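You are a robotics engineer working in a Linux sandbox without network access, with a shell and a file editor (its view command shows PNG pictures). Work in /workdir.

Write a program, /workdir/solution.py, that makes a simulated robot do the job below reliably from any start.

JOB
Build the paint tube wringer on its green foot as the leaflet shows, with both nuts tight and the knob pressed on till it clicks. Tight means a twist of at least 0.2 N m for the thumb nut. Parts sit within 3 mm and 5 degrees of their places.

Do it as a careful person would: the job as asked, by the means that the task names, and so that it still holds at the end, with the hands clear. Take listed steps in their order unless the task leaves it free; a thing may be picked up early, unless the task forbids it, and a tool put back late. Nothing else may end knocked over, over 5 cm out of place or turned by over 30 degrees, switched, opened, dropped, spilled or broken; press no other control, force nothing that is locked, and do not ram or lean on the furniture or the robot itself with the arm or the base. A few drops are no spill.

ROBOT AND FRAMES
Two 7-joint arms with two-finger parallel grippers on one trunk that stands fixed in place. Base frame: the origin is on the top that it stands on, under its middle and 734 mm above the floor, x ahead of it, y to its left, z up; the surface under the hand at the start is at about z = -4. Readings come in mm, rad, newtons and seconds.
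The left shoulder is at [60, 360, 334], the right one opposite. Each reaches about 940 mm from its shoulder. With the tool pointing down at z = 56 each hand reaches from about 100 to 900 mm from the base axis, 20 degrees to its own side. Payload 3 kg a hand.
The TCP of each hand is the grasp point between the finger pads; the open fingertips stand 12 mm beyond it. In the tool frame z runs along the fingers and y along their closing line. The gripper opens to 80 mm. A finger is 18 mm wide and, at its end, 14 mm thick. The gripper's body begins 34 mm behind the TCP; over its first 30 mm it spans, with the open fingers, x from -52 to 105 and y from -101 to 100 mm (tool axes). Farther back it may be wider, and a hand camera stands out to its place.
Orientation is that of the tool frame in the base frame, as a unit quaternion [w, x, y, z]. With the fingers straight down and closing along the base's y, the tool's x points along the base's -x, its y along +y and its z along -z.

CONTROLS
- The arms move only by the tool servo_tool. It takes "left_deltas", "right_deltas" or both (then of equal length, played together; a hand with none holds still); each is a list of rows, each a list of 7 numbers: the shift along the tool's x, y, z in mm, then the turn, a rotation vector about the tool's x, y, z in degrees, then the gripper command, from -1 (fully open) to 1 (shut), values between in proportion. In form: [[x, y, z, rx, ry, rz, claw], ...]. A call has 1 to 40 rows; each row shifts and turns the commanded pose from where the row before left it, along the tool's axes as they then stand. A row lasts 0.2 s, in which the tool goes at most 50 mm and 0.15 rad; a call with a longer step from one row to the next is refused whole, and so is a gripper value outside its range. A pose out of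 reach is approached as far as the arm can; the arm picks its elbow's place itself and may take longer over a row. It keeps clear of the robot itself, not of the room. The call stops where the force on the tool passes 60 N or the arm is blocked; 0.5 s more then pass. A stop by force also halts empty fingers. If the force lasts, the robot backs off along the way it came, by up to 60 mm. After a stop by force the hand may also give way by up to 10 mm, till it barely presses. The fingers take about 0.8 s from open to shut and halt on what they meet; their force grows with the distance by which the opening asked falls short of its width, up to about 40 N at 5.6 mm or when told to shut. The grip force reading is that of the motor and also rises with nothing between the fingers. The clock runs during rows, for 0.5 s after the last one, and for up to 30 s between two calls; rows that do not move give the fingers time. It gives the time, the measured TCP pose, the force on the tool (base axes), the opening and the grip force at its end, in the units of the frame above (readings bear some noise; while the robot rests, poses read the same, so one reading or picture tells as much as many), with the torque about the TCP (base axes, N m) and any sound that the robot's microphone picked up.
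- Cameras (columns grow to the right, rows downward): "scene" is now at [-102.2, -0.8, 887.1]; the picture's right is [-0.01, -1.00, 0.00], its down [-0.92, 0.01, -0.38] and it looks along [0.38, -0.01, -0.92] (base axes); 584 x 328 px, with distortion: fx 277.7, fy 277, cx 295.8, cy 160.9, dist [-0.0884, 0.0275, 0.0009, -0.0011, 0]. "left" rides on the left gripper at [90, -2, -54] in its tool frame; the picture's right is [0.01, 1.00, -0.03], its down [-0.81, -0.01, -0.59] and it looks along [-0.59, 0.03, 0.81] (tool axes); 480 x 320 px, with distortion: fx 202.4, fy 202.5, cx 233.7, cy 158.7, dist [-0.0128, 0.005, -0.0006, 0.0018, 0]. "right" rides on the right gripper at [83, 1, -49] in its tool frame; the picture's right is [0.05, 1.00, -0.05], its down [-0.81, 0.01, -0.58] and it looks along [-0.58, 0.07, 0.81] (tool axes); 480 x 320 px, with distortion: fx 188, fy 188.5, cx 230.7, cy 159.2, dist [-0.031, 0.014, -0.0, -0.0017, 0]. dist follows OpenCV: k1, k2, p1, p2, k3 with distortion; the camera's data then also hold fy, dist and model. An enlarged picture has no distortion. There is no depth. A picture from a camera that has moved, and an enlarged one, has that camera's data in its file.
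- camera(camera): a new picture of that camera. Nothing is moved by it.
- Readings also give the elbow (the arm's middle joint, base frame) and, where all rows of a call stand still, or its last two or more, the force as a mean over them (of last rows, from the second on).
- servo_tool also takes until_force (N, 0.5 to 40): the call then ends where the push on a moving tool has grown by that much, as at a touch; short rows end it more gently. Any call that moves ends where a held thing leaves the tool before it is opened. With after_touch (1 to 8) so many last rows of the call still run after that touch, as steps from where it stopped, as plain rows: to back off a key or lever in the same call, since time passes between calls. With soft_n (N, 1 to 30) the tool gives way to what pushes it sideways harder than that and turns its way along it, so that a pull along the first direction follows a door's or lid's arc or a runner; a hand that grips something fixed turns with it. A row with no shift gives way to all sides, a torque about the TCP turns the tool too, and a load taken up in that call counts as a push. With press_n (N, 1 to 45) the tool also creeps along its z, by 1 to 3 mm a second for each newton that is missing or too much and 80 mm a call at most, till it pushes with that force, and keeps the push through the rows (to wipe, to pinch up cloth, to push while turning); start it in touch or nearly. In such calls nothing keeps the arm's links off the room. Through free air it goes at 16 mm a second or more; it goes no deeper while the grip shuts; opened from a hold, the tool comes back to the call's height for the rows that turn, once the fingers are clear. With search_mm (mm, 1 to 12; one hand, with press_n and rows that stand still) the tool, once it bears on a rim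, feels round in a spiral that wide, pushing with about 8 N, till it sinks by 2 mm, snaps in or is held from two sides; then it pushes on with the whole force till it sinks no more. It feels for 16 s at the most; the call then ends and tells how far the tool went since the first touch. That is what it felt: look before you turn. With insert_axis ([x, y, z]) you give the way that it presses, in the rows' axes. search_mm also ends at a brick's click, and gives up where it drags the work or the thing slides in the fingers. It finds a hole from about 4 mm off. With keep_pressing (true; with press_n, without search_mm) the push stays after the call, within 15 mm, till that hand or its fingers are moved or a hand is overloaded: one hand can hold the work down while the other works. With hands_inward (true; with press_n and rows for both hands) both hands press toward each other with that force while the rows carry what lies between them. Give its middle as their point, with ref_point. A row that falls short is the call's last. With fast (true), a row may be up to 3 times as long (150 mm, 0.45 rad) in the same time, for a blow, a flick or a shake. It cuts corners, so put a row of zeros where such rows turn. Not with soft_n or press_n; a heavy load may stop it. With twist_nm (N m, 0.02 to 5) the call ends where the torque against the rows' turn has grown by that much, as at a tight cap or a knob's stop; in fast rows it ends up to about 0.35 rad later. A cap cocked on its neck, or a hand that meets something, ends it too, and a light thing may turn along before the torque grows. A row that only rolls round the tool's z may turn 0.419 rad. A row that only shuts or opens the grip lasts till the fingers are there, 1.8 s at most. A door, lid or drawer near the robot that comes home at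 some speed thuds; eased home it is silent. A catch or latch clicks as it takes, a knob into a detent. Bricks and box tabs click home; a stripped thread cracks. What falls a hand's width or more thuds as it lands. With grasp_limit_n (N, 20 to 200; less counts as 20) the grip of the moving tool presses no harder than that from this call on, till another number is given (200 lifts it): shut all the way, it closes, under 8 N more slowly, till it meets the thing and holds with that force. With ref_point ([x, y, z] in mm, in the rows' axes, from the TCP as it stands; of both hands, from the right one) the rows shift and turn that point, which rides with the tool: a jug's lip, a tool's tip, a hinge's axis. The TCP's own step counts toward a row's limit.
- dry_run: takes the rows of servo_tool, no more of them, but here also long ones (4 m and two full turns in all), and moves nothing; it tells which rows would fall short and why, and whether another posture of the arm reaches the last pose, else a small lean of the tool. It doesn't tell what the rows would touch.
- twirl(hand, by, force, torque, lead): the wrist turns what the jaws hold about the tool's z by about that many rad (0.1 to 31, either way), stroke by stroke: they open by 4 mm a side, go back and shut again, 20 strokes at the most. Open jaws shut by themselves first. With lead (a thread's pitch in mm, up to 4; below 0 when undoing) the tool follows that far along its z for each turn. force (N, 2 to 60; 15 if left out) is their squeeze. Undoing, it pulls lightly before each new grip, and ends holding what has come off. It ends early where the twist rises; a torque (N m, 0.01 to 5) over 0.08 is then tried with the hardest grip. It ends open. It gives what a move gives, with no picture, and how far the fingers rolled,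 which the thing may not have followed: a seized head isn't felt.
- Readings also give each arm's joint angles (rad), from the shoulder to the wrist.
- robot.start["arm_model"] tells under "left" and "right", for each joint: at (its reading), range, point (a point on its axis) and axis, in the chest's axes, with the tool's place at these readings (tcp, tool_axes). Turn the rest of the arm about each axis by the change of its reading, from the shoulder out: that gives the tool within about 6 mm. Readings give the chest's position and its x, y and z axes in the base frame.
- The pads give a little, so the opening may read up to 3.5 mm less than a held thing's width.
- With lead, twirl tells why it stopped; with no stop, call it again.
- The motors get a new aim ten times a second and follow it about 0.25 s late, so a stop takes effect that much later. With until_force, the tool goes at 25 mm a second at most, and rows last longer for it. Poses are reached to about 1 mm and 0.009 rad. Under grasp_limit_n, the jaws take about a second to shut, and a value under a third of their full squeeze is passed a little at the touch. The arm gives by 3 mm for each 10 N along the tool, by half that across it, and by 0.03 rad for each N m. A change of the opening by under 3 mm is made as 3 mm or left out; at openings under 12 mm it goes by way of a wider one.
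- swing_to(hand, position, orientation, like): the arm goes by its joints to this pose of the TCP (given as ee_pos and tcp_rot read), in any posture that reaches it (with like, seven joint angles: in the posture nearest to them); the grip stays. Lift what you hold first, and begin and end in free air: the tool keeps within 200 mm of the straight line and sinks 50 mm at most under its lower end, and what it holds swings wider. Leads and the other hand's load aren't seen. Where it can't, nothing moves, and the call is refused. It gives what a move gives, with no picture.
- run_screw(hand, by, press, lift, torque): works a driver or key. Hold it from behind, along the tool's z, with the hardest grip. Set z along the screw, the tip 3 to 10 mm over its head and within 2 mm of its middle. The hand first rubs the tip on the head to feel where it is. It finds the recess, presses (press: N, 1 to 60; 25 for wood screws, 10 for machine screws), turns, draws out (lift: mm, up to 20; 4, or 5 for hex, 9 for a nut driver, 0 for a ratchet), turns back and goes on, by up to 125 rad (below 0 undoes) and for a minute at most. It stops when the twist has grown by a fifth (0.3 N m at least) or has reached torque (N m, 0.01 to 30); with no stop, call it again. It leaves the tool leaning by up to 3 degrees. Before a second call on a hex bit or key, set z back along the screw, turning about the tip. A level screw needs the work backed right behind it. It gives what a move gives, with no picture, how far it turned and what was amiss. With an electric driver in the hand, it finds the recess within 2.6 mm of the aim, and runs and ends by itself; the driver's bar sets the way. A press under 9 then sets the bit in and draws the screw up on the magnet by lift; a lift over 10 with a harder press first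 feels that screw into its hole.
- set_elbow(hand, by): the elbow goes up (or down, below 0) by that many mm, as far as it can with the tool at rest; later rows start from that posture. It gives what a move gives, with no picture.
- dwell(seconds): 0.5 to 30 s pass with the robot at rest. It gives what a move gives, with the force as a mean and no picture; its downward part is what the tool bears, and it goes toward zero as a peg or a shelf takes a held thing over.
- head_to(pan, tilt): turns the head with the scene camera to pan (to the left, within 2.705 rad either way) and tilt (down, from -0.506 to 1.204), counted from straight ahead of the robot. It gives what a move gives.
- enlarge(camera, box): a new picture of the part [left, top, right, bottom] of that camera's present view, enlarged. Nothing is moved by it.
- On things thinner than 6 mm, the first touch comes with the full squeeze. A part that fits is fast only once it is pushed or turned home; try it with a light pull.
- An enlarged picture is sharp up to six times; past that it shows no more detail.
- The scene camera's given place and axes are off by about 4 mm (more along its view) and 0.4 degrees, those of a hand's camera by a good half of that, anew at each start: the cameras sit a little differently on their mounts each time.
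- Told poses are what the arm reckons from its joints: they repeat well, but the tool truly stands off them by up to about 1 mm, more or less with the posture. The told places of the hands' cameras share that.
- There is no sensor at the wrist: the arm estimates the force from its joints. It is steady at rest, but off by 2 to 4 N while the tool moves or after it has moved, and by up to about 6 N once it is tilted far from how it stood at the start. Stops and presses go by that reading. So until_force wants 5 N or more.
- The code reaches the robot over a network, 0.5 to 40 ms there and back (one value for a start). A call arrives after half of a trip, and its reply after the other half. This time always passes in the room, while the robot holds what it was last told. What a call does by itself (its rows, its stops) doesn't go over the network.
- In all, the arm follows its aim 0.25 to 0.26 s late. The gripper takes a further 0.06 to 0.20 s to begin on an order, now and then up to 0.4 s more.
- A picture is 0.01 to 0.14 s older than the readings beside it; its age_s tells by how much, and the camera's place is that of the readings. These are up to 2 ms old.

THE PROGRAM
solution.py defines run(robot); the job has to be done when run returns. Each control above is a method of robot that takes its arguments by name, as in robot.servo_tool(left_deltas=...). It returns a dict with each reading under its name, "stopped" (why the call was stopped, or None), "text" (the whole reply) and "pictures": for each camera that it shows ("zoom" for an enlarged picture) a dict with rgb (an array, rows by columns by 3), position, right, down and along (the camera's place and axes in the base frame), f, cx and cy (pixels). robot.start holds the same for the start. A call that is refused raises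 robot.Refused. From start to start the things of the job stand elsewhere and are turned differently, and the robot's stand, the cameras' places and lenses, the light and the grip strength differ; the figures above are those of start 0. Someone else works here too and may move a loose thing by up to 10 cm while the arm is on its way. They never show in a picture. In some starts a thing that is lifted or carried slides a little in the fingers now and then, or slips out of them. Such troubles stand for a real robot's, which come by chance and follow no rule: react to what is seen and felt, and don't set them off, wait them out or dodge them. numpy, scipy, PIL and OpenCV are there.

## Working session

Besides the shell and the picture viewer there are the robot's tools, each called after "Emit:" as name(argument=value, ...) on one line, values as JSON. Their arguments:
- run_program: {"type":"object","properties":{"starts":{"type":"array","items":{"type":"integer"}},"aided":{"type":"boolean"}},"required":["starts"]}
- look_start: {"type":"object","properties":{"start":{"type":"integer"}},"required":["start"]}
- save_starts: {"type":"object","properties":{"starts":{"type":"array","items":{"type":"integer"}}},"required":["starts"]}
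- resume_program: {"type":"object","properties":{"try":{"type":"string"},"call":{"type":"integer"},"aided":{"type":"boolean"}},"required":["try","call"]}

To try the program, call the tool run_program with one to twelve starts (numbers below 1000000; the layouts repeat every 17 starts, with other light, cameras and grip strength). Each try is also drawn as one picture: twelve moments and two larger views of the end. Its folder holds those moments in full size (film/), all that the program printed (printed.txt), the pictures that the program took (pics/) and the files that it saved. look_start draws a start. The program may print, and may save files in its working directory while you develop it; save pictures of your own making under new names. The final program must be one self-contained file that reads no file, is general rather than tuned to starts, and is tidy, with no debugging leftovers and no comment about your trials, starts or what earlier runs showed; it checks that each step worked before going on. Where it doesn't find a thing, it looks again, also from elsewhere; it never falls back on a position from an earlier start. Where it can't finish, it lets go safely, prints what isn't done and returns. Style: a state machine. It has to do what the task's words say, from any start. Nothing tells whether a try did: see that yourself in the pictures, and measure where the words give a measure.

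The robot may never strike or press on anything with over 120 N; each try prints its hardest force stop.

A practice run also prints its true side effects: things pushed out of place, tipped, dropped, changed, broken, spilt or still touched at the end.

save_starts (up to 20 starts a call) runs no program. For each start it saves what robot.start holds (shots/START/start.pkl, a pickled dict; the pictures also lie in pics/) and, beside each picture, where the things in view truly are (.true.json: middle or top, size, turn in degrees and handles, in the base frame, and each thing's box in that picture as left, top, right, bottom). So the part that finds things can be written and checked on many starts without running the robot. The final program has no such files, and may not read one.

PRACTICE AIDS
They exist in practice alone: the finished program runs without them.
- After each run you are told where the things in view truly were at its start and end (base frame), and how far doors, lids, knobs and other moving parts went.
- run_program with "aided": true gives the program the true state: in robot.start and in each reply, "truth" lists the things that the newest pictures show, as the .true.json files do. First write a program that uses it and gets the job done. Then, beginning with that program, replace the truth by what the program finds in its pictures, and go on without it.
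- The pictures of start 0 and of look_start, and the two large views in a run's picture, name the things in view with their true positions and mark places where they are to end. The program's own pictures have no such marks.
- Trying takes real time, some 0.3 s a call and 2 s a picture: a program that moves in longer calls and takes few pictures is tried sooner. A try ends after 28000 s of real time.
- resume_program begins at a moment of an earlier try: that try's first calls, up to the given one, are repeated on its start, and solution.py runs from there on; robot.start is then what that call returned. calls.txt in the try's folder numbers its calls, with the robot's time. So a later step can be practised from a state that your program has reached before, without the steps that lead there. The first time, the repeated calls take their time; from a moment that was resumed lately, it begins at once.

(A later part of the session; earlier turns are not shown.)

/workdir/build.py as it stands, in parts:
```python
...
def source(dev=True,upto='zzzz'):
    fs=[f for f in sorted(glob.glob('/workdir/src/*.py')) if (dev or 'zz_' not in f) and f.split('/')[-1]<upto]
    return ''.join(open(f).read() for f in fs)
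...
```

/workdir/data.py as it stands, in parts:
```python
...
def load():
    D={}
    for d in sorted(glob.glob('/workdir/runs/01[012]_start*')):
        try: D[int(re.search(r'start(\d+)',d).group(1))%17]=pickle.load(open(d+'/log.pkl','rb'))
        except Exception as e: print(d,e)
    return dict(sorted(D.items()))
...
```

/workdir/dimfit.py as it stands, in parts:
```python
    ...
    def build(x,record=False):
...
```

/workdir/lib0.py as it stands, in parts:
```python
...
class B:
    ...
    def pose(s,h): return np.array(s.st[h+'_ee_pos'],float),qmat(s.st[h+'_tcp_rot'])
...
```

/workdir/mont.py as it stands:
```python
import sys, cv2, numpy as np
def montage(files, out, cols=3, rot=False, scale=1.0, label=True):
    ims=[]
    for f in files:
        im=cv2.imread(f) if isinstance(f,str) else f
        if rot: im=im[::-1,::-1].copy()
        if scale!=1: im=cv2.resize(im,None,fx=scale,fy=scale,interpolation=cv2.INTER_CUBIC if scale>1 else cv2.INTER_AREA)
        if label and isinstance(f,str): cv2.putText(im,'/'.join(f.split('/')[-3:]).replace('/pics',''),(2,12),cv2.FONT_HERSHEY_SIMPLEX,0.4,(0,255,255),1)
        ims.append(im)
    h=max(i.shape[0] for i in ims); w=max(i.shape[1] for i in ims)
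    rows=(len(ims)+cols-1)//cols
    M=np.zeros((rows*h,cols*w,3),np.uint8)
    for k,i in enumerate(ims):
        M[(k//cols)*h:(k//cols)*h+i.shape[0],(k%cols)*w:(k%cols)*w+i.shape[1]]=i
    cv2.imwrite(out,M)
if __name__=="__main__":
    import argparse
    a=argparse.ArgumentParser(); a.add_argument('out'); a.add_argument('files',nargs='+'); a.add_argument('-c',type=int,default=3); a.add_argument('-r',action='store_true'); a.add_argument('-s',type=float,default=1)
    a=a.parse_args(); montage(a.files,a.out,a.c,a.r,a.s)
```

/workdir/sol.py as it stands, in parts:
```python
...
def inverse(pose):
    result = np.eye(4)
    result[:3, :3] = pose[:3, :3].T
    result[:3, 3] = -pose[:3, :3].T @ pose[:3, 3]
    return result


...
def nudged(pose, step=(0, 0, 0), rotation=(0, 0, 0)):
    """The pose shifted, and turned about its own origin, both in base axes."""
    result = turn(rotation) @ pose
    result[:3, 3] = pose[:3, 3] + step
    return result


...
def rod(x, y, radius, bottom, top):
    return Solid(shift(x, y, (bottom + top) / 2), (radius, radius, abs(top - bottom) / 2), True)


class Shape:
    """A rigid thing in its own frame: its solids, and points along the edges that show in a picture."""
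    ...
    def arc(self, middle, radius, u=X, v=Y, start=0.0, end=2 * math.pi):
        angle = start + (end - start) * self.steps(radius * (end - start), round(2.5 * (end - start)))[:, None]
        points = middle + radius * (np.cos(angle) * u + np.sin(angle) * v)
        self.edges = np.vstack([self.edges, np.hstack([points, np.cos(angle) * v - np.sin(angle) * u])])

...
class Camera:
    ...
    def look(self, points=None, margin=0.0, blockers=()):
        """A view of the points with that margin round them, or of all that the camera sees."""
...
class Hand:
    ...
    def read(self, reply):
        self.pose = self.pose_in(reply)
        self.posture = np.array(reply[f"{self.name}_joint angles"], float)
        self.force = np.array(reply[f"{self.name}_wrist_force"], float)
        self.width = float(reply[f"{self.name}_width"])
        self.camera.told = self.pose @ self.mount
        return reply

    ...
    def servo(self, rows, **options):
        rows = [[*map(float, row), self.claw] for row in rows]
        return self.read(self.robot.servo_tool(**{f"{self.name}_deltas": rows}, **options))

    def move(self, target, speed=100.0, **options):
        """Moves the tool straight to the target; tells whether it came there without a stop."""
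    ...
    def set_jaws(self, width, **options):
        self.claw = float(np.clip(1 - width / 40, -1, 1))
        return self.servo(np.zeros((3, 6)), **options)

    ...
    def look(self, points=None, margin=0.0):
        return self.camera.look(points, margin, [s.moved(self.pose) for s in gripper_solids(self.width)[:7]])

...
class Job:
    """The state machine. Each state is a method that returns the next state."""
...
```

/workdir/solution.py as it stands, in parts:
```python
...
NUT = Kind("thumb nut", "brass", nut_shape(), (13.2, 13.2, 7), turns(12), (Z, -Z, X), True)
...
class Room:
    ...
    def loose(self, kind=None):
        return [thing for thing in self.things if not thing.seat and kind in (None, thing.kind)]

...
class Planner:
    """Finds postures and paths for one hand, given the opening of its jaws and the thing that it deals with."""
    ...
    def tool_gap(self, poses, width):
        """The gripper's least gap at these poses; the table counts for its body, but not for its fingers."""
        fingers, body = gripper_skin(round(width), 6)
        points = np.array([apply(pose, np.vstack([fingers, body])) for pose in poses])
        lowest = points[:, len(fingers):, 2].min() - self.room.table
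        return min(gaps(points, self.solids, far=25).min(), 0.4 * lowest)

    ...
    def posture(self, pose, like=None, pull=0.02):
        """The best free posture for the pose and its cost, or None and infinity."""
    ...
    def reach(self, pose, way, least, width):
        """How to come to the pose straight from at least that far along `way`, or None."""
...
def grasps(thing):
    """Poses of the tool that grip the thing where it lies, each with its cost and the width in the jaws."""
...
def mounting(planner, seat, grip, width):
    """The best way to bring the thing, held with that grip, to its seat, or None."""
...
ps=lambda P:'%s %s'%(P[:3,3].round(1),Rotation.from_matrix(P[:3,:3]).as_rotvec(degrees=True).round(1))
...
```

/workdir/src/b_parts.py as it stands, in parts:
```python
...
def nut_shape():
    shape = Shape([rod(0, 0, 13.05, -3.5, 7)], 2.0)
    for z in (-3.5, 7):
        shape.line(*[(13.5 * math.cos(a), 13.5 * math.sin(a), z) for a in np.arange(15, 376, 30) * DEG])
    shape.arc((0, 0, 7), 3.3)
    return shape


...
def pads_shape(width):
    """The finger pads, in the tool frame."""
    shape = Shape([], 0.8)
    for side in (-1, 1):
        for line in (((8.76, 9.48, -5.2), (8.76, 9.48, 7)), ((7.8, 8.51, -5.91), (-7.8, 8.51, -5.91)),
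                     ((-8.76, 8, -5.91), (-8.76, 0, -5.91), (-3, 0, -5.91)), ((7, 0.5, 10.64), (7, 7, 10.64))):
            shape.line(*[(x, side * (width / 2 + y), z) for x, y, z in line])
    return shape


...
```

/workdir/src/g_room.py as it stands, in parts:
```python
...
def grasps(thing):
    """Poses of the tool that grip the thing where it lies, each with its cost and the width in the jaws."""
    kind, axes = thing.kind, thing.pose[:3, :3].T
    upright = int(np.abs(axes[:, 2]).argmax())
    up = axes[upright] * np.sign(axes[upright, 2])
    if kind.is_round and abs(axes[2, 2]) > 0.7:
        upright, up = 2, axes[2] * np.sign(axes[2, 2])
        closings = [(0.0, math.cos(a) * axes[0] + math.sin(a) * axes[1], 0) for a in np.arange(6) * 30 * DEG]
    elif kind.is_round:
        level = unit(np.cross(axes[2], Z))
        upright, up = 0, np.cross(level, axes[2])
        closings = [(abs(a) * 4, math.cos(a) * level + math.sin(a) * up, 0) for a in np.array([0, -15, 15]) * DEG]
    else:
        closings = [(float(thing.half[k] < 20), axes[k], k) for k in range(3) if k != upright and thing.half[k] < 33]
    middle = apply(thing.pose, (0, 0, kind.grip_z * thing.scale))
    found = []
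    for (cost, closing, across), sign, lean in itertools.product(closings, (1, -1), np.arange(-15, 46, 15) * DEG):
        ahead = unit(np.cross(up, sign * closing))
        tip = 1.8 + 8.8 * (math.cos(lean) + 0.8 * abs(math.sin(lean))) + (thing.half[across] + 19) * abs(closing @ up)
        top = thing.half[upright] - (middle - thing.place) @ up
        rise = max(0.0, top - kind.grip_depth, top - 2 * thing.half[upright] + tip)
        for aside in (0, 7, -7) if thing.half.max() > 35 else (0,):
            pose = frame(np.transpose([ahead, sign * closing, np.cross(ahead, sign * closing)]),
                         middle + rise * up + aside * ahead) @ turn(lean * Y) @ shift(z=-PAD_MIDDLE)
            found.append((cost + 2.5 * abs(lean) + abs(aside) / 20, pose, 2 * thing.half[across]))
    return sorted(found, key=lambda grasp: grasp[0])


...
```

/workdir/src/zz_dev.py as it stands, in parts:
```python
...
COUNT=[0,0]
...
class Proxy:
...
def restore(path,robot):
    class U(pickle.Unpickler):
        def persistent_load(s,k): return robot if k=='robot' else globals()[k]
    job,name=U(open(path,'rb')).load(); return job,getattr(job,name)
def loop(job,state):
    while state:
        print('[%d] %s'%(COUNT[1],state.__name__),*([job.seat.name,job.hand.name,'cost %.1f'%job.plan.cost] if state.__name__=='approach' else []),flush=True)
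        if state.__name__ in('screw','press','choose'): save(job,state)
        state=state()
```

```bash
cd /workdir; cat src/k_job.py src/zz_dev.py t4.py; cat build.py data.py world.py plantest.py
```

```text
# ---------------------------------------------------------------------------------------- the job

class Hitch(Exception):
    """A step did not work out."""


class Job:
    """The state machine. Each state is a method that returns the next state."""

    def __init__(self, robot):
        self.robot = robot
        self.hands = [Hand(robot, name) for name in HANDS]
        self.room = Room(self.hands)
        self.steps = leaflet_steps()
        self.seat = self.plan = self.hand = self.thing = self.grip = self.reach = None

    def run(self, state):
        while state:
            state = state()

    def choose(self):
        room = self.room
        done = [thing.seat for thing in room.things]
        seats = [seat for step in self.steps for seat in step if seat not in done]
        if not seats:
            return self.finish
        self.seat = seats[0]
        self.plan = best_plan(room, room.loose(self.seat.kind), self.hands, self.onward)
        self.hand, self.thing = self.plan.hand, self.plan.thing
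        return self.approach

    def onward(self, planner, grip, width):
        return mounting(planner, self.seat, grip, width)

    def approach(self):
        hand, reach = self.hand, self.plan.reach
        self.park(self.room.other(hand))
        hand.set_jaws(self.plan.width + JAW_PLAY)
        self.travel(hand, reach.posture, reach.start)
        return self.grasp

    def grasp(self):
        hand, thing, reach = self.hand, self.thing, self.plan.reach
        grip, back = inverse(reach.pose) @ thing.pose, reach.start[:3, 3] - reach.pose[:3, 3]
        views = [hand.look(thing.corners(), 12)]
        if not locate(self.room, thing, views, 10):
            raise Hitch("gone")
        hand.move(nudged(thing.pose @ inverse(grip), 22 * unit(back)), 70)
        views.append(hand.look(thing.corners(), 6))
        if not locate(self.room, thing, views, 0):
            raise Hitch("gone")
        hand.move(thing.pose @ inverse(grip), 25, until_force=10)
        hand.set_jaws(0)
        self.grip = inverse(hand.pose) @ thing.pose
        hand.move(nudged(hand.aim, 5 * Z), 25)
        hand.move(nudged(hand.aim, back - 5 * Z), 70)
        return self.carry

    def carry(self):
        self.measure_grip()
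        self.reach = self.onward(Planner(self.room, self.hand, self.thing), self.grip, self.plan.width)
        self.target = self.reach.pose @ self.grip
        self.travel(self.hand, self.reach.posture, self.reach.start)
        return self.align

    def align(self):
        hand, room = self.hand, self.room
        self.measure_grip()
        foot = room.foot
        goal = room.goal(self.seat)
        views = [hand.look(foot.corners(), 5), hand.look(goal[:3, 3] + [0 * Z, self.seat.travel * Z], 35)]
        blockers = room.solids(foot)
        seen, _ = fit(foot.shape, foot.pose, views, doubts(0.7, 0.1), blockers, 2.0)
        note("foot", foot.shape, seen, views, blockers, foot.pose)
        self.target = seen @ inverse(foot.pose) @ self.target
        return {NUT: self.screw, KNOB: self.press}.get(self.thing.kind, self.lower)

    def lower(self):
        hand, room = self.hand, self.room
        end = self.target @ inverse(self.grip)
        top = self.reach.start[2, 3] - self.reach.pose[2, 3]
        hand.move(nudged(end, (top - HOVER + 4) * Z), 40)
        hand.move(nudged(end, -0.7 * Z), 15, until_force=12)
        print("   lowered", ps(inverse(end) @ hand.pose), hand.force)
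        hand.set_jaws(self.plan.width + JAW_PLAY)
        self.grip = None
        hand.move(nudged(hand.aim, top * Z), 70)
        return self.check

    def screw(self):
        return None

    def press(self):
        return None

    def check(self):
        room, thing = self.room, self.thing
        thing.pose = room.goal(self.seat)
        locate(room, thing, [self.hand.look(thing.corners(), 8)], 0)
        thing.seat = self.seat
        return self.choose

    def finish(self):
        for hand in self.hands:
            self.park(hand)

    def measure_grip(self):
        hand, thing = self.hand, self.thing
        thing.pose = hand.pose @ self.grip
        views = [hand.look(thing.corners(), 6)]
        seen, _ = fit(thing.shape, thing.pose, views, doubts((1.5, 0.5, 1.5), (1, 4, 1), axes=hand.pose))
        note("held", thing.shape, seen, views, (), thing.pose)
        thing.pose, self.grip = seen, inverse(hand.pose) @ seen

    def park(self, hand):
        if np.abs(hand.posture - hand.parked).max() > 0.2:
            self.travel(hand, hand.parked)

    def travel(self, hand, posture, pose=None):
        holds = hand is self.hand and self.grip is not None
        route = Planner(self.room, hand, self.thing if holds else None).route(posture, self.grip if holds else None)
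        if route is None:
            raise Hitch("there is no free way for the arm")
        for stop in route:
            if not hand.swing(stop, pose if stop is route[-1] else None):
                raise Hitch("the arm was stopped on its way")


def locate(room, thing, views, reach):
    blockers = room.solids(thing)
    seeds = [thing.pose]
    if reach:
        seeds = slide(thing.shape, [nudged(thing.pose, rotation=a * DEG * Z) for a in range(-15, 16, 5)], views[-1], reach, blockers)
    poses = [fit(thing.shape, seed, views, doubts(4, (0.5, 0.5, 4)), blockers)[0] for seed in seeds]
    seen = max(poses, key=lambda pose: support(thing.shape, pose, views, blockers))
    note("part", thing.shape, seen, views, blockers, thing.pose)
    thing.pose = seen
    return True


def run(robot):
    job = Job(robot)
    job.run(job.prepare)


import sys,time,pickle,os; sys.path.insert(0,'/workdir')
np.set_printoptions(precision=2,suppress=True,linewidth=200)
ps=lambda P:'%s %s'%(P[:3,3].round(1),Rotation.from_matrix(P[:3,:3]).as_rotvec(degrees=True).round(1))
COUNT=[0,0]
def note(tag,shape,pose,views,blockers,old):
    COUNT[0]+=1
    print('   %03d %s d %s %s sup'%(COUNT[0],tag,(pose[:3,3]-old[:3,3]).round(1),(turn_between(old,pose)/DEG).round(1)),['%.2f'%support(shape,pose,[v],blockers) for v in views])
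    for i,v in enumerate(views):
        im=v.rgb[...,::-1].copy()
        for u in v.trace(shape,pose,blockers)[1]: cv2.circle(im,tuple(np.round(u*8).astype(int).tolist()),5,(0,255,0),-1,cv2.LINE_AA,3)
        cv2.imwrite('d%03d_%s%d.jpg'%(COUNT[0],tag,i),im)
class Proxy:
    def __init__(s,r): s.__dict__['r']=r
    def __getattr__(s,n):
        a=getattr(s.r,n)
        if n in('start','Refused'): return a
        def f(**k):
            COUNT[1]+=1; r=a(**k); s.__dict__['last']=r
            if r.get('stopped'): print('   STOP',n,r['stopped'])
            for l in r['text'].split('\n'):
                if 'sound' in l or 'heard' in l: print('   ',l)
            return r
        return f
def save(job,state):
    class P(pickle.Pickler):
        def persistent_id(s,o):
            if isinstance(o,Proxy): return 'robot'
            if isinstance(o,Kind): return [k for k,v in globals().items() if v is o][0]
            if isinstance(o,type) and globals().get(o.__name__) is o: return o.__name__
    P(open('job%03d.pkl'%COUNT[1],'wb')).dump((job,state.__name__))
def restore(path,robot):
    class U(pickle.Unpickler):
        def persistent_load(s,k): return robot if k=='robot' else globals()[k]
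    job,name=U(open(path,'rb')).load(); return job,getattr(job,name)
def loop(job,state):
    while state:
        print('[%d] %s'%(COUNT[1],state.__name__),*([job.seat.name,job.hand.name,'cost %.1f'%job.plan.cost] if state.__name__=='approach' else []),flush=True)
        if state.__name__ in('screw','press','choose'): save(job,state)
        state=state()
def run(robot):
    import world
    job=Job(Proxy(robot)); R=job.room
    for h in job.hands: h.swing(h.parked); print(h.calibrate())
    W=world.world(0,world.load()); R.scale=W.scale; R.table=-3.7; R.leaflets=[Solid(s.pose,s.half) for s in W.leaflets]
    R.foot=Thing(FOOT,shift(343.1,11,7.7)@turn(-5.1*DEG*Z),R.scale)
    K={k.name:k for k in globals().values() if isinstance(k,Kind)}
    R.things=[Thing(K[t.kind.name],t.pose,R.scale) for t in W.things]
    for t in R.things:
        if t.kind is DRIVE_ROLLER: t.pose=shift(386,268,17)@turn(243*DEG*Z)@turn(90*DEG*Y)@shift(0,0,-11.4)
    # move the awkward top block first
    t=[t for t in R.things if t.kind is TOP_BLOCK and t.place[0]>400][0]
    job.seat=Seat('spot',TOP_BLOCK,shift(-130,0,-2)@turn(90*DEG*Z),40); job.plan=best_plan(R,[t],job.hands,job.onward); job.hand,job.thing=job.plan.hand,t
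    s=job.approach
    while s!=job.choose: s=s()
    t.seat=None
    loop(job,job.choose)
import glob,sys
def source(dev=True,upto='zzzz'):
    fs=[f for f in sorted(glob.glob('/workdir/src/*.py')) if (dev or 'zz_' not in f) and f.split('/')[-1]<upto]
    return ''.join(open(f).read() for f in fs)
if __name__=='__main__':
    s=source('final' not in sys.argv)
    for a in sys.argv[1:]:
        if a.endswith('.py'): s+='\n'+open(a).read()
    open('/workdir/solution.py','w').write(s.rstrip('\n')+'\n'); compile(s,'solution.py','exec')
    open('/workdir/sol.py','w').write(source(False))
import pickle,glob,re
def load():
    D={}
    for d in sorted(glob.glob('/workdir/runs/01[012]_start*')):
        try: D[int(re.search(r'start(\d+)',d).group(1))%17]=pickle.load(open(d+'/log.pkl','rb'))
        except Exception as e: print(d,e)
    return dict(sorted(D.items()))
import numpy as np
from scipy.spatial.transform import Rotation
def toolpose(st,h):
    q=st[h+'_tcp_rot']; T=np.eye(4); T[:3,:3]=Rotation.from_quat([*q[1:],q[0]]).as_matrix(); T[:3,3]=st[h+'_ee_pos']; return T
import json,cv2
def pic(path):
    j=json.load(open(path+'.json')); j['rgb']=cv2.imread(path+'.png')[...,::-1].copy(); return j
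# offline worlds from the dataset's truth
import pickle,json,glob,types
from sol import *
from data import load
KN={'brass saddle':SADDLE,'spacer block':SPACER,'top block':TOP_BLOCK,'drive roller':DRIVE_ROLLER,'top roller':TOP_ROLLER,'bridge plate':PLATE,'thumb nut':NUT,'winding knob':KNOB}
def truepose(t):
    k=KN[t['name']]; P=shift(*t['centre'])@turn((t['yaw']+90)*DEG*Z)
    if k in (DRIVE_ROLLER,TOP_ROLLER,KNOB): P=P@turn(90*DEG*Y)@turn(math.pi*Z)
    if k is DRIVE_ROLLER: P=P@turn(math.pi*X)@shift(z=-12)
    return P
def leaflet(t):
    d,h,w=sorted(t['size']); P=shift(*t['centre'])@turn((t['yaw']+90)*DEG*Z)
    return [Solid(P@turn(math.atan2(d-5,h)*Y),(3,w/2,math.hypot(d,h)/2))]
def world(k,D,ba=pickle.load(open('/workdir/footba.pkl','rb')),SC=pickle.load(open('/workdir/scales.pkl','rb'))):
    d=D[k]; rb=types.SimpleNamespace(start=d['start']); H=[Hand(rb,h) for h in HANDS]
    for h in H: h.posture=PARKED; h.pose=h.arm.tool(PARKED[None])[0]
    R=Room(H); R.scale=SC[k]; R.table=min(t['foot_top_z'][0] for t in d['truth'] if t['name'] in KN)
    F=ba[k]['pose'] if k in ba else shift(305,-456,0); F[2,3]=R.table+12*R.scale
    R.foot=Thing(FOOT,F,R.scale)
    R.things=[Thing(KN[t['name']],truepose(t),R.scale) for t in d['truth'] if t['name'] in KN]
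    R.leaflets=leaflet([t for t in d['truth'] if t['name']=='leaflet'][0])
    return R
from world import *; import time
np.set_printoptions(precision=2,suppress=True,linewidth=200)
D=load()
import sys
for k in [int(a) for a in sys.argv[1:]] or D:
    R=world(k,D); out=[]; T=time.time(); tr=0
    for step in leaflet_steps():
        for seat in step:
            ts=R.loose(seat.kind)
            if not ts: out.append('(none)'); t=Thing(seat.kind,R.goal(seat),R.scale); t.seat=seat; R.things.append(t); continue
            on=lambda p,g,w:mounting(p,seat,g,w)
            p=best_plan(R,ts,R.hands,on)
            t=p.thing if p else ts[0]
            if p:
                t0=time.time(); pl=Planner(R,p.hand,t); g=inverse(p.reach.pose)@t.pose; r1=Planner(R,p.hand).route(p.reach.posture); p.hand.posture=p.reach.posture; m=on(pl,g,p.width); r2=pl.route(m.posture,g); p.hand.posture=PARKED; tr+=time.time()-t0
                out.append('%s%.0f/%.0f:%.1f[%s%s]'%(p.hand.name[0],math.degrees(math.acos(min(1,-p.reach.pose[2,2]))),math.degrees(math.acos(min(1,-m.pose[2,2]))),p.cost,len(r1) if r1 else 'X',len(r2) if r2 else 'X'))
            else: out.append('FAIL(%s %s)'%(seat.kind.name,t.place[:2]))
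            t.pose=R.goal(seat); t.seat=seat
    print(k,'%.0fs %.0fs'%(time.time()-T,tr),*out,flush=True)
```

View /workdir/start0/pics/000_scene.png

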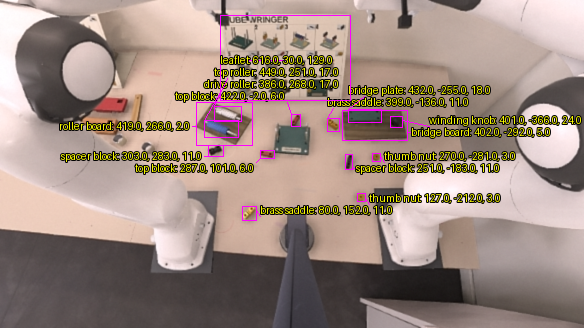

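```bash
cd /workdir; cat t5.py t6.py; cat dimfit.py; cat > /tmp/g.py <<'E'
from data import *
D=load()
d=D[0]
print(d.keys())
for i,l in enumerate(d['log']): print(i, type(l), l[0] if not isinstance(l[0],dict) else l[0]['name'], [type(x).__name__ for x in l[1:]]) if isinstance(l,(tuple,list)) else print(i,{k:(type(v).__name__ if k!='tag' else (v if not isinstance(v,dict) else v['name'])) for k,v in l.items()})
print(d['truth'][:3])
E
python3 - < /tmp/g.py
```

```text
def run(robot):
    rb=Proxy(robot); job,state=restore('/workdir/runs/015_start0/job230.pkl',rb); R=job.room; h=job.hand
    short=lambda r:print('\n'.join(l for l in r['text'].split('\n') if not l.startswith((R.other(h).name,'chest','head',h.name+'_elbow',h.name+'_tcp',h.name+'_mean','time'))))
    print('grip',ps(job.grip),h.width,h.posture,h.arm.limits[6])
    s=R.scale; tgt=job.target
    nut=lambda:(h.pose@job.grip)[:3,3]-tgt[:3,3]
    def spun(a): return tgt@turn(a*Z)@inverse(job.grip)
    h.move(nudged(spun(1.0),35*Z)); print(h.posture)
    end=spun(1.0)
    h.move(nudged(end,(16*s+3)*Z),30)
    h.move(nudged(end,10*Z),8,until_force=6); print(nut())
    for i in range(4):
        r=h.servo([[0,0,0,0,0,8]]*7,press_n=5,ref_point=job.grip[:3,3].tolist()); print(nut(),h.force,r[h.name+'_moment'],h.posture)
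    short(r); h.aim=h.pose
    h.look(h.pose[:3,3],40)
    print(h.move(nudged(h.pose,3*Z),8,until_force=5),nut(),h.force); 
    h.set_jaws(34); T=h.pose.copy(); T[:2,3]=tgt[:2,3]; h.move(T,20); h.look(h.pose[:3,3],40)
    for i in range(4):
        r=h.read(rb.twirl(hand=h.name,by=31 if i else 12,lead=1.0,force=15,torque=0.35)); short(r); print(nut()); h.look(h.pose[:3,3],40)
        print([t for t in rb.camera(camera=h.name)['truth'] if 'nut' in t['name']][-1])
        if r['stopped']: break
def run(robot):
    rb=Proxy(robot); job=Job(rb); R=job.room; rng=np.random.default_rng(0)
    for h in job.hands:
        h.swing(h.parked); h.rest(); print(h.calibrate(),ps(h.camera.error))
        for w in (80,60,40,24,14,0):
            h.set_jaws(w); h.rest(); out=[]
            for i in range(5):
                v=h.camera.look(apply(h.pose,[(0,w/2,0),(0,-w/2,0)])+rng.uniform(-3,3,3),rng.uniform(15,30)); pd=pads_shape(h.width)
                P=fit(pd,h.pose,[v],doubts(3,.01),reach=1)[0]; out.append(h.camera.told[:3,:3].T@(P[:3,3]-h.pose[:3,3]))
            print(w,h.width,np.array(out).T.ravel())
# offline: fit free dimensions + pose (+ hand-eye) to several views
import pickle,numpy as np,cv2
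from sol import *
from mont import montage
np.set_printoptions(precision=2,suppress=True,linewidth=160)
def campose(p): return frame(np.array([p['right'],p['down'],p['along']]).T,p['position'])
def draw(view,shape,pose,blockers=(),k=2,im=None,col=(0,255,0)):
    if im is None: im=cv2.resize(view.rgb[...,::-1],None,fx=k,fy=k,interpolation=cv2.INTER_CUBIC)
    for u in view.trace(shape,pose,blockers)[1]: cv2.circle(im,tuple(np.round(((u+.5)*k-.5)*8).astype(int).tolist()),8 if k>1 else 5,col,-1,cv2.LINE_AA,3)
    return im
def dimfit(make,dims,pose,pics,eye0=np.zeros(6),eyesig=(2,2,2,.2,.2,.2),scale=1,possig=(5,5,5,1,1,5),perview=0.25,spans=(1.5,1,.6,.4,.3,.3),dimsig=1.0,blk=None):
    names=list(dims); n=len(pics); nd=len(names)
    sig=np.r_[possig,eyesig,[dimsig]*nd,[perview]*(3*n)]; x0=np.r_[np.zeros(6),eye0,[dims[k] for k in names],np.zeros(3*n)]; x=x0.copy()
    views=[View(p,campose(p),blk[i] if blk else ()) for i,p in enumerate(pics)]
    counts=[]
    def build(x,record=False):
        it=iter(counts); orig=Shape.steps
        def steps(self,l,least=2):
            if record: r=orig(self,l,least); counts.append(r); return r
            return next(it)
        Shape.steps=steps
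        sh=make(**dict(zip(names,x[12:12+nd]))).scaled(scale); Shape.steps=orig
        for i,(v,p) in enumerate(zip(views,pics)):
            v.pose=nudged(campose(p)@shift(*x[6:9])@turn(x[9:12]*DEG),x[12+nd+3*i:15+nd+3*i]); v.eye=v.pose[:3,3]
        return sh,nudged(pose,x[:3],x[3:6]*DEG)
    build(x,True)
    def allpix(x):
        sh,P=build(x); sh.solids=[]
        return [v.project(apply(P,sh.outline(apply(inverse(P),v.eye))[0])) for v in views]
    from scipy.spatial import cKDTree
    for span in spans:
        sh,P=build(x); tr=[v.trace(sh,P) for v in views]; ppm=[v.pixels_per_mm(P[:3,3]) for v in views]
        ed=[v.edges_across(t[1],t[2],max(3,round(span*2*m))) for v,t,m in zip(views,tr,ppm)]
        J=[np.zeros((len(t[1]),len(x))) for t in tr]
        for k in range(len(x)):
            d=np.zeros(len(x)); d[k]=1e-4
            for j,t,a in zip(J,tr,allpix(x+d)):
                dist,idx=cKDTree(a).query(t[1]); j[:,k]=((a[idx]-t[1])*t[2]).sum(1)/1e-4*(dist<.02)
        dx=np.zeros(len(x))
        for share in (1,.8,.6,.5,.5):
            H=np.diag(1/sig**2); g=-(x-x0)/sig**2; rs=[]
            for j,(o,s),m in zip(J,ed,ppm):
                w=max(.6,share*span*m*.6); W=s*np.exp(-.5*((o-(j@dx)[:,None])/w)**2); tot=W.sum(1); want=(W*o).sum(1)/(tot+1e-9); ww=tot/(tot+.2)/(2*w)**2
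                H+=(j.T*ww)@j; g+=(j.T*ww)@want; rs.append(np.sqrt(np.average((want-j@dx)**2,weights=ww))/m)
            dx=np.linalg.solve(H,g)
        x+=dx
    sd=np.sqrt(np.diag(np.linalg.inv(H))); sh,P=build(x)
    return dict(dims={k:round(float(v),2) for k,v in zip(names,x[12:])},sd=sd[12:12+nd],eye=x[6:12],pose=P,shape=sh,views=views,rms=np.array(rs),per=x[12+nd:].reshape(-1,3),sup=[round(support(sh,P,[v]),2) for v in views])
def foot(hx,hy,px,py,r,h,sh,rs,hs,tr,ch,trs,chs,l0,l1,ly,lz,th=12):
    S=Shape([box((-hx,-hy,-th),(hx,hy,0))],2.5)
    S.rectangle(-hx,hx,-hy,hy,-0.3); S.rectangle(l0,l1,-ly,ly,lz)
    for sx,sy in itertools.product((-1,1),repeat=2):
        x,y=sx*px,sy*py
        if sx==sy:
            S.solids+=[rod(x,y,r,0,h-ch)]; S.lathe(x,y,(8,r),(h-ch,r),(h,tr)); S.arc((x,y,h),tr)
        else:
            S.solids+=[rod(x,y,r,0,sh),rod(x,y,rs,sh-1,hs-chs)]; S.lathe(x,y,(8,r),(sh,r)); S.lathe(x,y,(sh+2,rs),(hs-chs,rs),(hs,trs)); S.arc((x,y,hs),trs)
    return S
def block(hx,hy,h,px,r,gw,gd,top=True,bottom=True):
    S=Shape([box((-hx,-hy,-h),(-gw,hy,h)),box((gw,-hy,-h),(hx,hy,h)),box((-hx,-hy,-h+gd*bottom),(hx,hy,h-gd*top))],1.5)
    R=(gw*gw+gd*gd)/(2*gd); a=math.acos((R-gd)/R)
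    for s,g in ((1,top),(-1,bottom)):
        if g:
            S.rectangle(-hx,-gw,-hy,hy,s*h); S.rectangle(gw,hx,-hy,hy,s*h)
            for y in (-hy,hy): S.arc((0,y,s*(h+R-gd)),R,-s*Z,X,-a,a)
        else: S.rectangle(-hx,hx,-hy,hy,s*h)
        for x in (-px,px): S.arc((x,0,s*h),r)
    for x,y in itertools.product((-hx,hx),(-hy,hy)): S.line((x,y,-h),(x,y,h))
    return S
def show(r,tag):
    print(tag,r['dims'],'\n  sd',r['sd'],'eye',r['eye'],'p',r['pose'][:3,3],'rot',Rotation.from_matrix(r['pose'][:3,:3]).as_euler('xyz',degrees=True),'\n  rms',r['rms'],'sup',r['sup'])
def plate(hx,hy,h,px,py,r):
    S=Shape([box((-hx,-hy,-h),(hx,hy,h))],2.5)
    for z in (-h,h):
        S.rectangle(-hx,hx,-hy,hy,z)
        for x,y in itertools.product((-px,px),(-py,py)): S.arc((x,y,z),r)
    return S
def nut(r,h,b):
    S=Shape([rod(0,0,r*.966,-h,h)],1.5)
    for z in (-h,h):
        S.line(*[(r*math.cos(k*30*DEG),r*math.sin(k*30*DEG),z) for k in range(13)]); S.arc((0,0,z),b)
    return S
def knob(r,z1,z2,rh,h,b,rb):
    S=Shape([rod(0,0,r-1,-h,z1),rod(0,0,rh,0,h)],1.5)
    S.lathe(0,0,(-h+1.5,r),(z1,r),(z2,rh),(h,rh)); S.arc((0,0,h),rh); S.arc((0,0,h),b); S.arc((0,0,z1),r-.3); S.arc((0,0,-h),rb); S.arc((0,0,z2),rh)
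    return S
def roller(r,h,rs,a,b):
    S=Shape([rod(0,0,r,-h,h),rod(0,0,rs,-a,b)],2)
    S.lathe(0,0,(-h,r),(h,r)); S.lathe(0,0,(-a,rs),(-h,rs)); S.lathe(0,0,(h,rs),(b,rs))
    for z,q in ((-h,r-.5),(h,r-.5),(-a,rs),(b,rs)): S.arc((0,0,z),q)
    return S
dict_keys(['log', 'truth', 'start', 'F'])
0 {'cam': 'str', 'tag': 'finger', 'box': 'list', 'pic': 'dict', 'st': 'dict'}
1 {'cam': 'str', 'tag': 'finger', 'box': 'list', 'pic': 'dict', 'st': 'dict'}
2 {'cam': 'str', 'tag': 'finger', 'box': 'list', 'pic': 'dict', 'st': 'dict'}
3 {'cam': 'str', 'tag': 'finger', 'box': 'list', 'pic': 'dict', 'st': 'dict'}
4 {'cam': 'str', 'tag': 'tile', 'box': 'list', 'pic': 'dict', 'st': 'dict'}
5 {'cam': 'str', 'tag': 'tile', 'box': 'list', 'pic': 'dict', 'st': 'dict'}
6 {'cam': 'str', 'tag': 'tile', 'box': 'list', 'pic': 'dict', 'st': 'dict'}
7 {'cam': 'str', 'tag': 'leaflet', 'box': 'list', 'pic': 'dict', 'st': 'dict'}
8 {'cam': 'str', 'tag': 'high', 'box': 'list', 'pic': 'dict', 'st': 'dict'}
9 {'cam': 'str', 'tag': 'high', 'box': 'list', 'pic': 'dict', 'st': 'dict'}
10 {'cam': 'str', 'tag': 'foot', 'box': 'list', 'pic': 'dict', 'st': 'dict'}
11 {'cam': 'str', 'tag': 'foot', 'box': 'list', 'pic': 'dict', 'st': 'dict'}
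12 {'cam': 'str', 'tag': 'foot', 'box': 'list', 'pic': 'dict', 'st': 'dict'}
13 {'cam': 'str', 'tag': 'foot', 'box': 'list', 'pic': 'dict', 'st': 'dict'}
14 {'cam': 'str', 'tag': 'foot', 'box': 'list', 'pic': 'dict', 'st': 'dict'}
15 {'cam': 'str', 'tag': 'brass saddle', 'box': 'list', 'pic': 'dict', 'st': 'dict'}
16 {'cam': 'str', 'tag': 'brass saddle', 'box': 'list', 'pic': 'dict', 'st': 'dict'}
17 {'cam': 'str', 'tag': 'spacer block', 'box': 'list', 'pic': 'dict', 'st': 'dict'}
18 {'cam': 'str', 'tag': 'spacer block', 'box': 'list', 'pic': 'dict', 'st': 'dict'}
19 {'cam': 'str', 'tag': 'top block', 'box': 'list', 'pic': 'dict', 'st': 'dict'}
20 {'cam': 'str', 'tag': 'top block', 'box': 'list', 'pic': 'dict', 'st': 'dict'}
21 {'cam': 'str', 'tag': 'drive roller', 'box': 'list', 'pic': 'dict', 'st': 'dict'}
22 {'cam': 'str', 'tag': 'top roller', 'box': 'list', 'pic': 'dict', 'st': 'dict'}
23 {'cam': 'str', 'tag': 'bridge plate', 'box': 'list', 'pic': 'dict', 'st': 'dict'}
24 {'cam': 'str', 'tag': 'thumb nut', 'box': 'list', 'pic': 'dict', 'st': 'dict'}
25 {'cam': 'str', 'tag': 'thumb nut', 'box': 'list', 'pic': 'dict', 'st': 'dict'}
26 {'cam': 'str', 'tag': 'winding knob', 'box': 'list', 'pic': 'dict', 'st': 'dict'}
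27 {'cam': 'str', 'tag': 'steel cup', 'box': 'list', 'pic': 'dict', 'st': 'dict'}
28 {'cam': 'str', 'tag': 'steel cup', 'box': 'list', 'pic': 'dict', 'st': 'dict'}
[{'name': 'brass saddle', 'centre': [399.0, -136.0, 11.0], 'size': [13.0, 44.0, 28.0], 'yaw': -42.0, 'tilt': 0, 'foot_top_z': [-4.0, 25.0]}, {'name': 'brass saddle', 'centre': [80.0, 152.0, 11.0], 'size': [13.0, 44.0, 28.0], 'yaw': 47.0, 'tilt': 0, 'foot_top_z': [-4.0, 25.0]}, {'name': 'spacer block', 'centre': [303.0, 283.0, 11.0], 'size': [13.0, 44.0, 28.0], 'yaw': 25.0, 'tilt': 0, 'foot_top_z': [-4.0, 25.0]}]
```

```bash
cd /workdir; python3 - <<'E'
import re
s=open('src/b_parts.py').read()
s=s.replace("""(((8.76, 9.48, -5.2), (8.76, 9.48, 7)), ((7.8, 8.51, -5.91), (-7.8, 8.51, -5.91)),
                     ((-8.76, 8, -5.91), (-8.76, 0, -5.91), (-3, 0, -5.91)), ((7, 0.5, 10.64), (7, 7, 10.64)))""","""(((8.76, 9.28, -5.2), (8.76, 9.28, 7)), ((7.8, 8.31, -5.91), (-7.8, 8.31, -5.91)),
                     ((-8.76, 8, -5.91), (-8.76, -0.2, -5.91), (-3, -0.2, -5.91)), ((7, 0.5, 10.64), (7, 7, 10.64)))""")
s=s.replace("shape = Shape([rod(0, 0, 13.05, -3.5, 7)], 2.0)","shape = Shape([rod(0, 0, 13.05, -3.5, 7), rod(0, 0, 7.5, -7, 0)], 2.0)")
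s=s.replace("""    shape.arc((0, 0, 7), 3.3)
""","""    for z, radius in ((7, 3.3), (-7, 3.3), (-7, 7.5)):
        shape.arc((0, 0, z), radius)
""")
open('src/b_parts.py','w').write(s)
E
python3 build.py; cat > /tmp/g.py <<'E'
from data import *
import cv2
D=load()
d=D[0]
cv2.imwrite('/tmp/l.png',cv2.resize(d['log'][7]['pic']['rgb'][...,::-1],None,fx=2,fy=2,interpolation=cv2.INTER_CUBIC))
E
python3 - < /tmp/g.py; ls runs/; ls runs/017_start0; tail -20 runs/017_start0/calls.txt | cut -c1-200
```

```text
002_start1
003_start0
005_start0
006_start0
007_start0
008_start2
009_start2
010_start12
011_start1
011_start10
011_start11
011_start17
011_start19
011_start3
011_start4
011_start5
011_start6
011_start7
011_start8
011_start9
012_start13
012_start14
012_start15
012_start16
013_start0
014_start0
015_start0
016_start0
017_start0
018_start0
019_start0
calls.txt
film
film.png
pics
printed.txt
solution.py
232 276.2 s servo_tool
233 277.9 s servo_tool
234 279.9 s servo_tool
235 281.8 s servo_tool
236 283.7 s servo_tool
237 285.7 s servo_tool
238 285.7 s enlarge
239 286.6 s servo_tool
240 287.9 s servo_tool
241 288.6 s servo_tool
242 288.6 s enlarge
243 338.3 s twirl
244 338.3 s enlarge
245 338.4 s camera
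246 401.6 s twirl
247 401.6 s enlarge
248 401.6 s camera
249 426.9 s twirl
250 427.0 s enlarge
251 427.0 s camera
```

View /tmp/l.png

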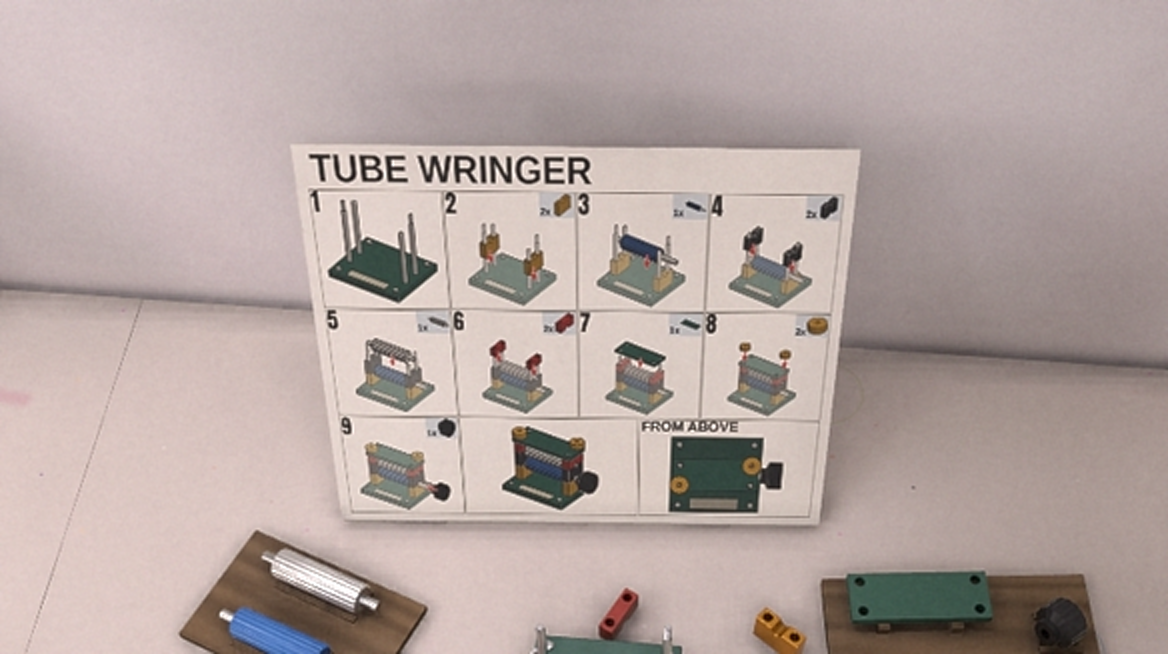

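```bash
cd /workdir; cat > t7.py <<'E'
def short(h,r):
    o='right' if h.name=='left' else 'left'
    print('\n'.join(l for l in r['text'].split('\n') if not l.startswith((o,'chest','head',h.name+'_elbow',h.name+'_tcp',h.name+'_mean','time',h.name+'_joint',h.name+'_ee',h.name+'_grip'))))
def screw(job):
    R=job.room; h=job.hand; rb=job.robot
    s=R.scale; tgt=job.target
    nut=lambda:(h.pose@job.grip)[:3,3]-tgt[:3,3]
    end=tgt@inverse(job.grip)
    h.move(nudged(end,(16*s+3)*Z),30)
    h.move(nudged(end,2*Z),8,until_force=6); print('touch',nut(),h.force)
    if nut()[2]>10:
        r=h.servo(np.zeros((2,6)),press_n=5,search_mm=3); short(h,r); print('searched',nut())
    h.look(h.pose[:3,3],40)
    if nut()[2]>8: return None
    r=h.servo([[0,0,0,0,0,8]]*7,press_n=4,ref_point=job.grip[:3,3].tolist()); print(nut(),h.force,r[h.name+'_moment'])
    h.aim=h.pose
    h.set_jaws(34); T=h.pose.copy(); T[:2,3]=tgt[:2,3]; h.move(T,20); h.look(h.pose[:3,3],40)
    for i in range(4):
        r=h.read(rb.twirl(hand=h.name,by=31,lead=1.0,force=15,torque=0.35)); short(h,r); print(nut()); h.look(h.pose[:3,3],40)
        if r['stopped']: break
    h.aim=h.pose; job.grip=None
    h.move(nudged(h.aim,45*Z),60)
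    return job.check
Job.screw=screw
def run(robot):
    rb=Proxy(robot); job,state=restore('/workdir/runs/015_start0/job230.pkl',rb); COUNT[1]=230
    loop(job,state)
E
sed -i 's/np.arange(-15, 46, 15) \* DEG/np.arange(-15, 46, 15) * DEG/' src/g_room.py; python3 build.py t7.py
```

```text
(no output)
```

Emit:
resume_program(try="015_start0", call=230, aided=true)

```text
start 0: the program crashed; ended at 418 s after 14 calls; force stops 0; side effects: none; picture: runs/020_start0/film.png
truly, at the start (base frame, mm): brass saddle middle [399.0, -136.0, 11.0], turned -42.0 degrees; brass saddle middle [80.0, 152.0, 11.0], turned 47.0 degrees; spacer block middle [303.0, 283.0, 11.0], turned 25.0 degrees; spacer block middle [251.0, -183.0, 11.0], turned -107.0 degrees; top block middle [287.0, 101.0, 6.0], turned 166.0 degrees; top block middle [422.0, -2.0, 6.0], turned 58.0 degrees; drive roller middle [386.0, 268.0, 17.0], turned 153.0 degrees; top roller middle [449.0, 251.0, 17.0], turned -27.0 degrees; bridge plate middle [432.0, -255.0, 18.0], turned -89.0 degrees; thumb nut middle [127.0, -212.0, 3.0], turned -162.0 degrees; thumb nut middle [270.0, -281.0, 3.0], turned -48.0 degrees; winding knob middle [401.0, -366.0, 24.0], turned 29.0 degrees; leaflet middle [616.0, 30.0, 129.0], turned -91.0 degrees; roller board middle [419.0, 266.0, 2.0], turned -117.0 degrees; bridge board middle [402.0, -292.0, 5.0], turned -89.0 degrees
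truly, at the end (base frame, mm): brass saddle middle [339.0, -38.0, 22.0], turned 86.0 degrees; brass saddle middle [347.0, 60.0, 22.0], turned -95.0 degrees; spacer block middle [339.0, -38.0, 50.0], turned 86.0 degrees; spacer block middle [347.0, 60.0, 50.0], turned -95.0 degrees; top block middle [348.0, 60.0, 74.0], turned 85.0 degrees; top block middle [339.0, -38.0, 74.0], turned 85.0 degrees; drive roller middle [342.0, -1.0, 36.0], turned -5.0 degrees; top roller middle [343.0, 10.0, 64.0], turned -5.0 degrees; bridge plate middle [344.0, 11.0, 87.0], turned -95.0 degrees; thumb nut middle [127.0, -212.0, 3.0], turned -162.0 degrees; thumb nut middle [353.0, -39.0, 98.0], turned 174.0 degrees; winding knob middle [401.0, -366.0, 24.0], turned 25.0 degrees; leaflet middle [616.0, 30.0, 129.0], turned -91.0 degrees; bridge board middle [402.0, -292.0, 5.0], turned -89.0 degrees; roller board middle [421.0, 265.0, 2.0], turned -117.0 degrees
[230] screw
   STOP servo_tool stopped in row 5 (left hand): the force on the tool changed by as much as was asked; the commanded pose now lies on the row's line, as far along as the tool got
touch [ 0.04 -0.45 13.73] [0.  0.  1.4]
   STOP servo_tool stopped in row 2 (left hand): it sank and bears again, or is held from two sides; the commanded pose is now the measured one
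left_wrist_force: [0.0, -0.2, 1.6]
left_moment: [-0.03, -0.12, -0.02]
left_width: 23.0
left joints allow a turn about the tool's z of: [4.189, -2.269]
the left tool went since the first touch: [0.7, -1.6, -9.5]
stopped in row 2 (left hand): it sank and bears again, or is held from two sides; the commanded pose is now the measured one
searched [ 0.82 -1.54  4.22]
[-0.11 -1.54  4.13] [-4.6 -0.6  3.5] [-0.02, -0.18, -0.04]
left_wrist_force: [-0.4, -0.4, 0.9]
left_moment: [-0.03, -0.02, -0.07]
left_width: 37.4
fingers rolled: 18.5
strokes: 7
[0.87 2.36 0.41]
   STOP twirl the twist at the wrist rose to the torque asked for
left_wrist_force: [0.7, -0.5, -0.6]
left_moment: [-0.04, 0.12, -0.04]
left_width: 36.7
fingers rolled: 14.643
strokes: 7
stopped: the twist at the wrist rose to the torque asked for
[-3.31 -1.35  0.21]
[243] check
   001 part d [-1.  -0.4 -0.7] [-0.   0.   1.7] sup ['0.61']
[244] choose
Traceback (most recent call last):
  File "solution.py", line 1282, in run
    loop(job,state)
    ~~~~^^^^^^^^^^^
  File "solution.py", line 1254, in loop
    state=state()
  File "solution.py", line 1099, in choose
    self.hand, self.thing = self.plan.hand, self.plan.thing
                            ^^^^^^^^^^^^^^
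AttributeError: 'NoneType' object has no attribute 'hand'
```

```bash
cd /workdir; cat > dev.py <<'E'
# offline access to the dev build (restore saved jobs)
import types,build
G={'__name__':'devsol'}
import sys
m=types.ModuleType('devsol'); sys.modules['devsol']=m
exec(compile(build.source(True),'solution.py','exec'),m.__dict__)
globals().update({k:v for k,v in m.__dict__.items() if not k.startswith('__')})
E
cat > /tmp/g.py <<'E'
from dev import *
job,st=restore('runs/020_start0/job244.pkl',None); R=job.room
done=[t.seat for t in R.things]
seat=[s for st in job.steps for s in st if s not in done][0]; print(seat.name)
t=R.loose(NUT)[0]; print(ps(t.pose))
for h in job.hands:
    P=Planner(R,h,t)
    for c,p,w in grasps(t)[:12]:
        g=inverse(p)@t.pose
        print(h.name,c,ps(p),P.tool_gap([p],w+10),P.posture(p)[1],bool(P.reach(p,Z,65,w+10)),bool(mounting(P,seat,g,w)))
E
python3 - < /tmp/g.py
```

```text
left thumb nut
[ 127. -212.    3.] [  0.   0. -72.]
left 0.0 [ 127.  -212.     9.8] [177.8  28.2   0. ] -17.890675826357764 1.3256916221970532 False True
left 0.0 [ 127.  -212.     9.8] [  28.2 -177.8   -0. ] -17.890675826357764 1.9160012675513305 False True
left 0.0 [ 127.  -212.     9.8] [164.4  73.2   0. ] -1.4496206265662295 1.3434611292650658 False True
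left 0.0 [ 127.  -212.     9.8] [  73.2 -164.4   -0. ] -36.17694892473118 1.6020058254263612 False True
left 0.0 [ 127.  -212.     9.8] [139.9 113.3   0. ] -5.181399940214021 1.373251004314467 False True
left 0.0 [ 127.  -212.     9.8] [ 113.3 -139.9   -0. ] -36.17694892473118 1.3625762165564812 False True
left 0.0 [ 127.  -212.     9.8] [105.8 145.6   0. ] -12.151428915099245 1.4143610062921737 False True
left 0.0 [ 127.  -212.     9.8] [ 145.6 -105.8    0. ] -12.151428915099245 1.3374554443460904 False True
left 0.0 [ 127.  -212.     9.8] [ 64.5 168.    0. ] -41.95251493223026 1.4666350494895046 False True
left 0.0 [ 127.  -212.     9.8] [168.  -64.5   0. ] -41.95251493223026 1.3229056655179101 False True
left 0.0 [ 127.  -212.     9.8] [ 18.8 179.    0. ] -43.82305107526882 1.5305488513918681 False True
left 0.0 [ 127.  -212.     9.8] [179.  -18.8   0. ] -43.82305107526882 1.3192514448454344 False True
right 0.0 [ 127.  -212.     9.8] [177.8  28.2   0. ] -17.890675826357764 2.5095898428265615 False True
right 0.0 [ 127.  -212.     9.8] [  28.2 -177.8   -0. ] -17.890675826357764 2.667037470564941 False True
right 0.0 [ 127.  -212.     9.8] [164.4  73.2   0. ] -1.4496206265662295 2.506423805743257 False True
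right 0.0 [ 127.  -212.     9.8] [  73.2 -164.4   -0. ] -36.17694892473118 3.6857852973864964 False True
right 0.0 [ 127.  -212.     9.8] [139.9 113.3   0. ] -5.181399940214021 2.51518285446706 False True
right 0.0 [ 127.  -212.     9.8] [ 113.3 -139.9   -0. ] -36.17694892473118 2.6843176314828288 False True
right 0.0 [ 127.  -212.     9.8] [105.8 145.6   0. ] -12.151428915099245 2.5358607472326256 False True
right 0.0 [ 127.  -212.     9.8] [ 145.6 -105.8    0. ] -12.151428915099245 2.579929382823722 False True
right 0.0 [ 127.  -212.     9.8] [ 64.5 168.    0. ] -41.95251493223026 2.5683441663203186 False True
right 0.0 [ 127.  -212.     9.8] [168.  -64.5   0. ] -41.95251493223026 2.5457230680132485 False True
right 0.0 [ 127.  -212.     9.8] [ 18.8 179.    0. ] -43.82305107526882 2.6124445049518443 False True
right 0.0 [ 127.  -212.     9.8] [179.  -18.8   0. ] -43.82305107526882 2.5228823772568747 False True
```

```bash
cd /workdir; cat > /tmp/g.py <<'E'
from data import *
import cv2,numpy as np
D=load()
d=D[2]
ims=[l['pic']['rgb'][...,::-1] for l in d['log'] if l['tag']=='tile']
print([l['box'] for l in d['log'] if l['tag']=='tile'])
hs=[l['pic']['rgb'][...,::-1] for l in d['log'] if l['tag'] in('high',)]
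top=np.hstack(ims); bot=np.hstack(hs); bot=cv2.resize(bot,(top.shape[1],bot.shape[0]*top.shape[1]//bot.shape[1]))
cv2.imwrite('/tmp/l.png',np.vstack([top,bot]))
E
python3 - < /tmp/g.py
```

```text
[[np.float64(318.5454545454545), np.float64(76.6542964855675), np.float64(584.0), np.float64(225.74520557647656)], [np.float64(164.37395858446413), np.float64(76.11268549761158), np.float64(429.82850403900954), np.float64(225.20359458852064)], [np.float64(0.0), np.float64(76.22350608876687), np.float64(265.45454545454544), np.float64(225.31441517967593)]]
```

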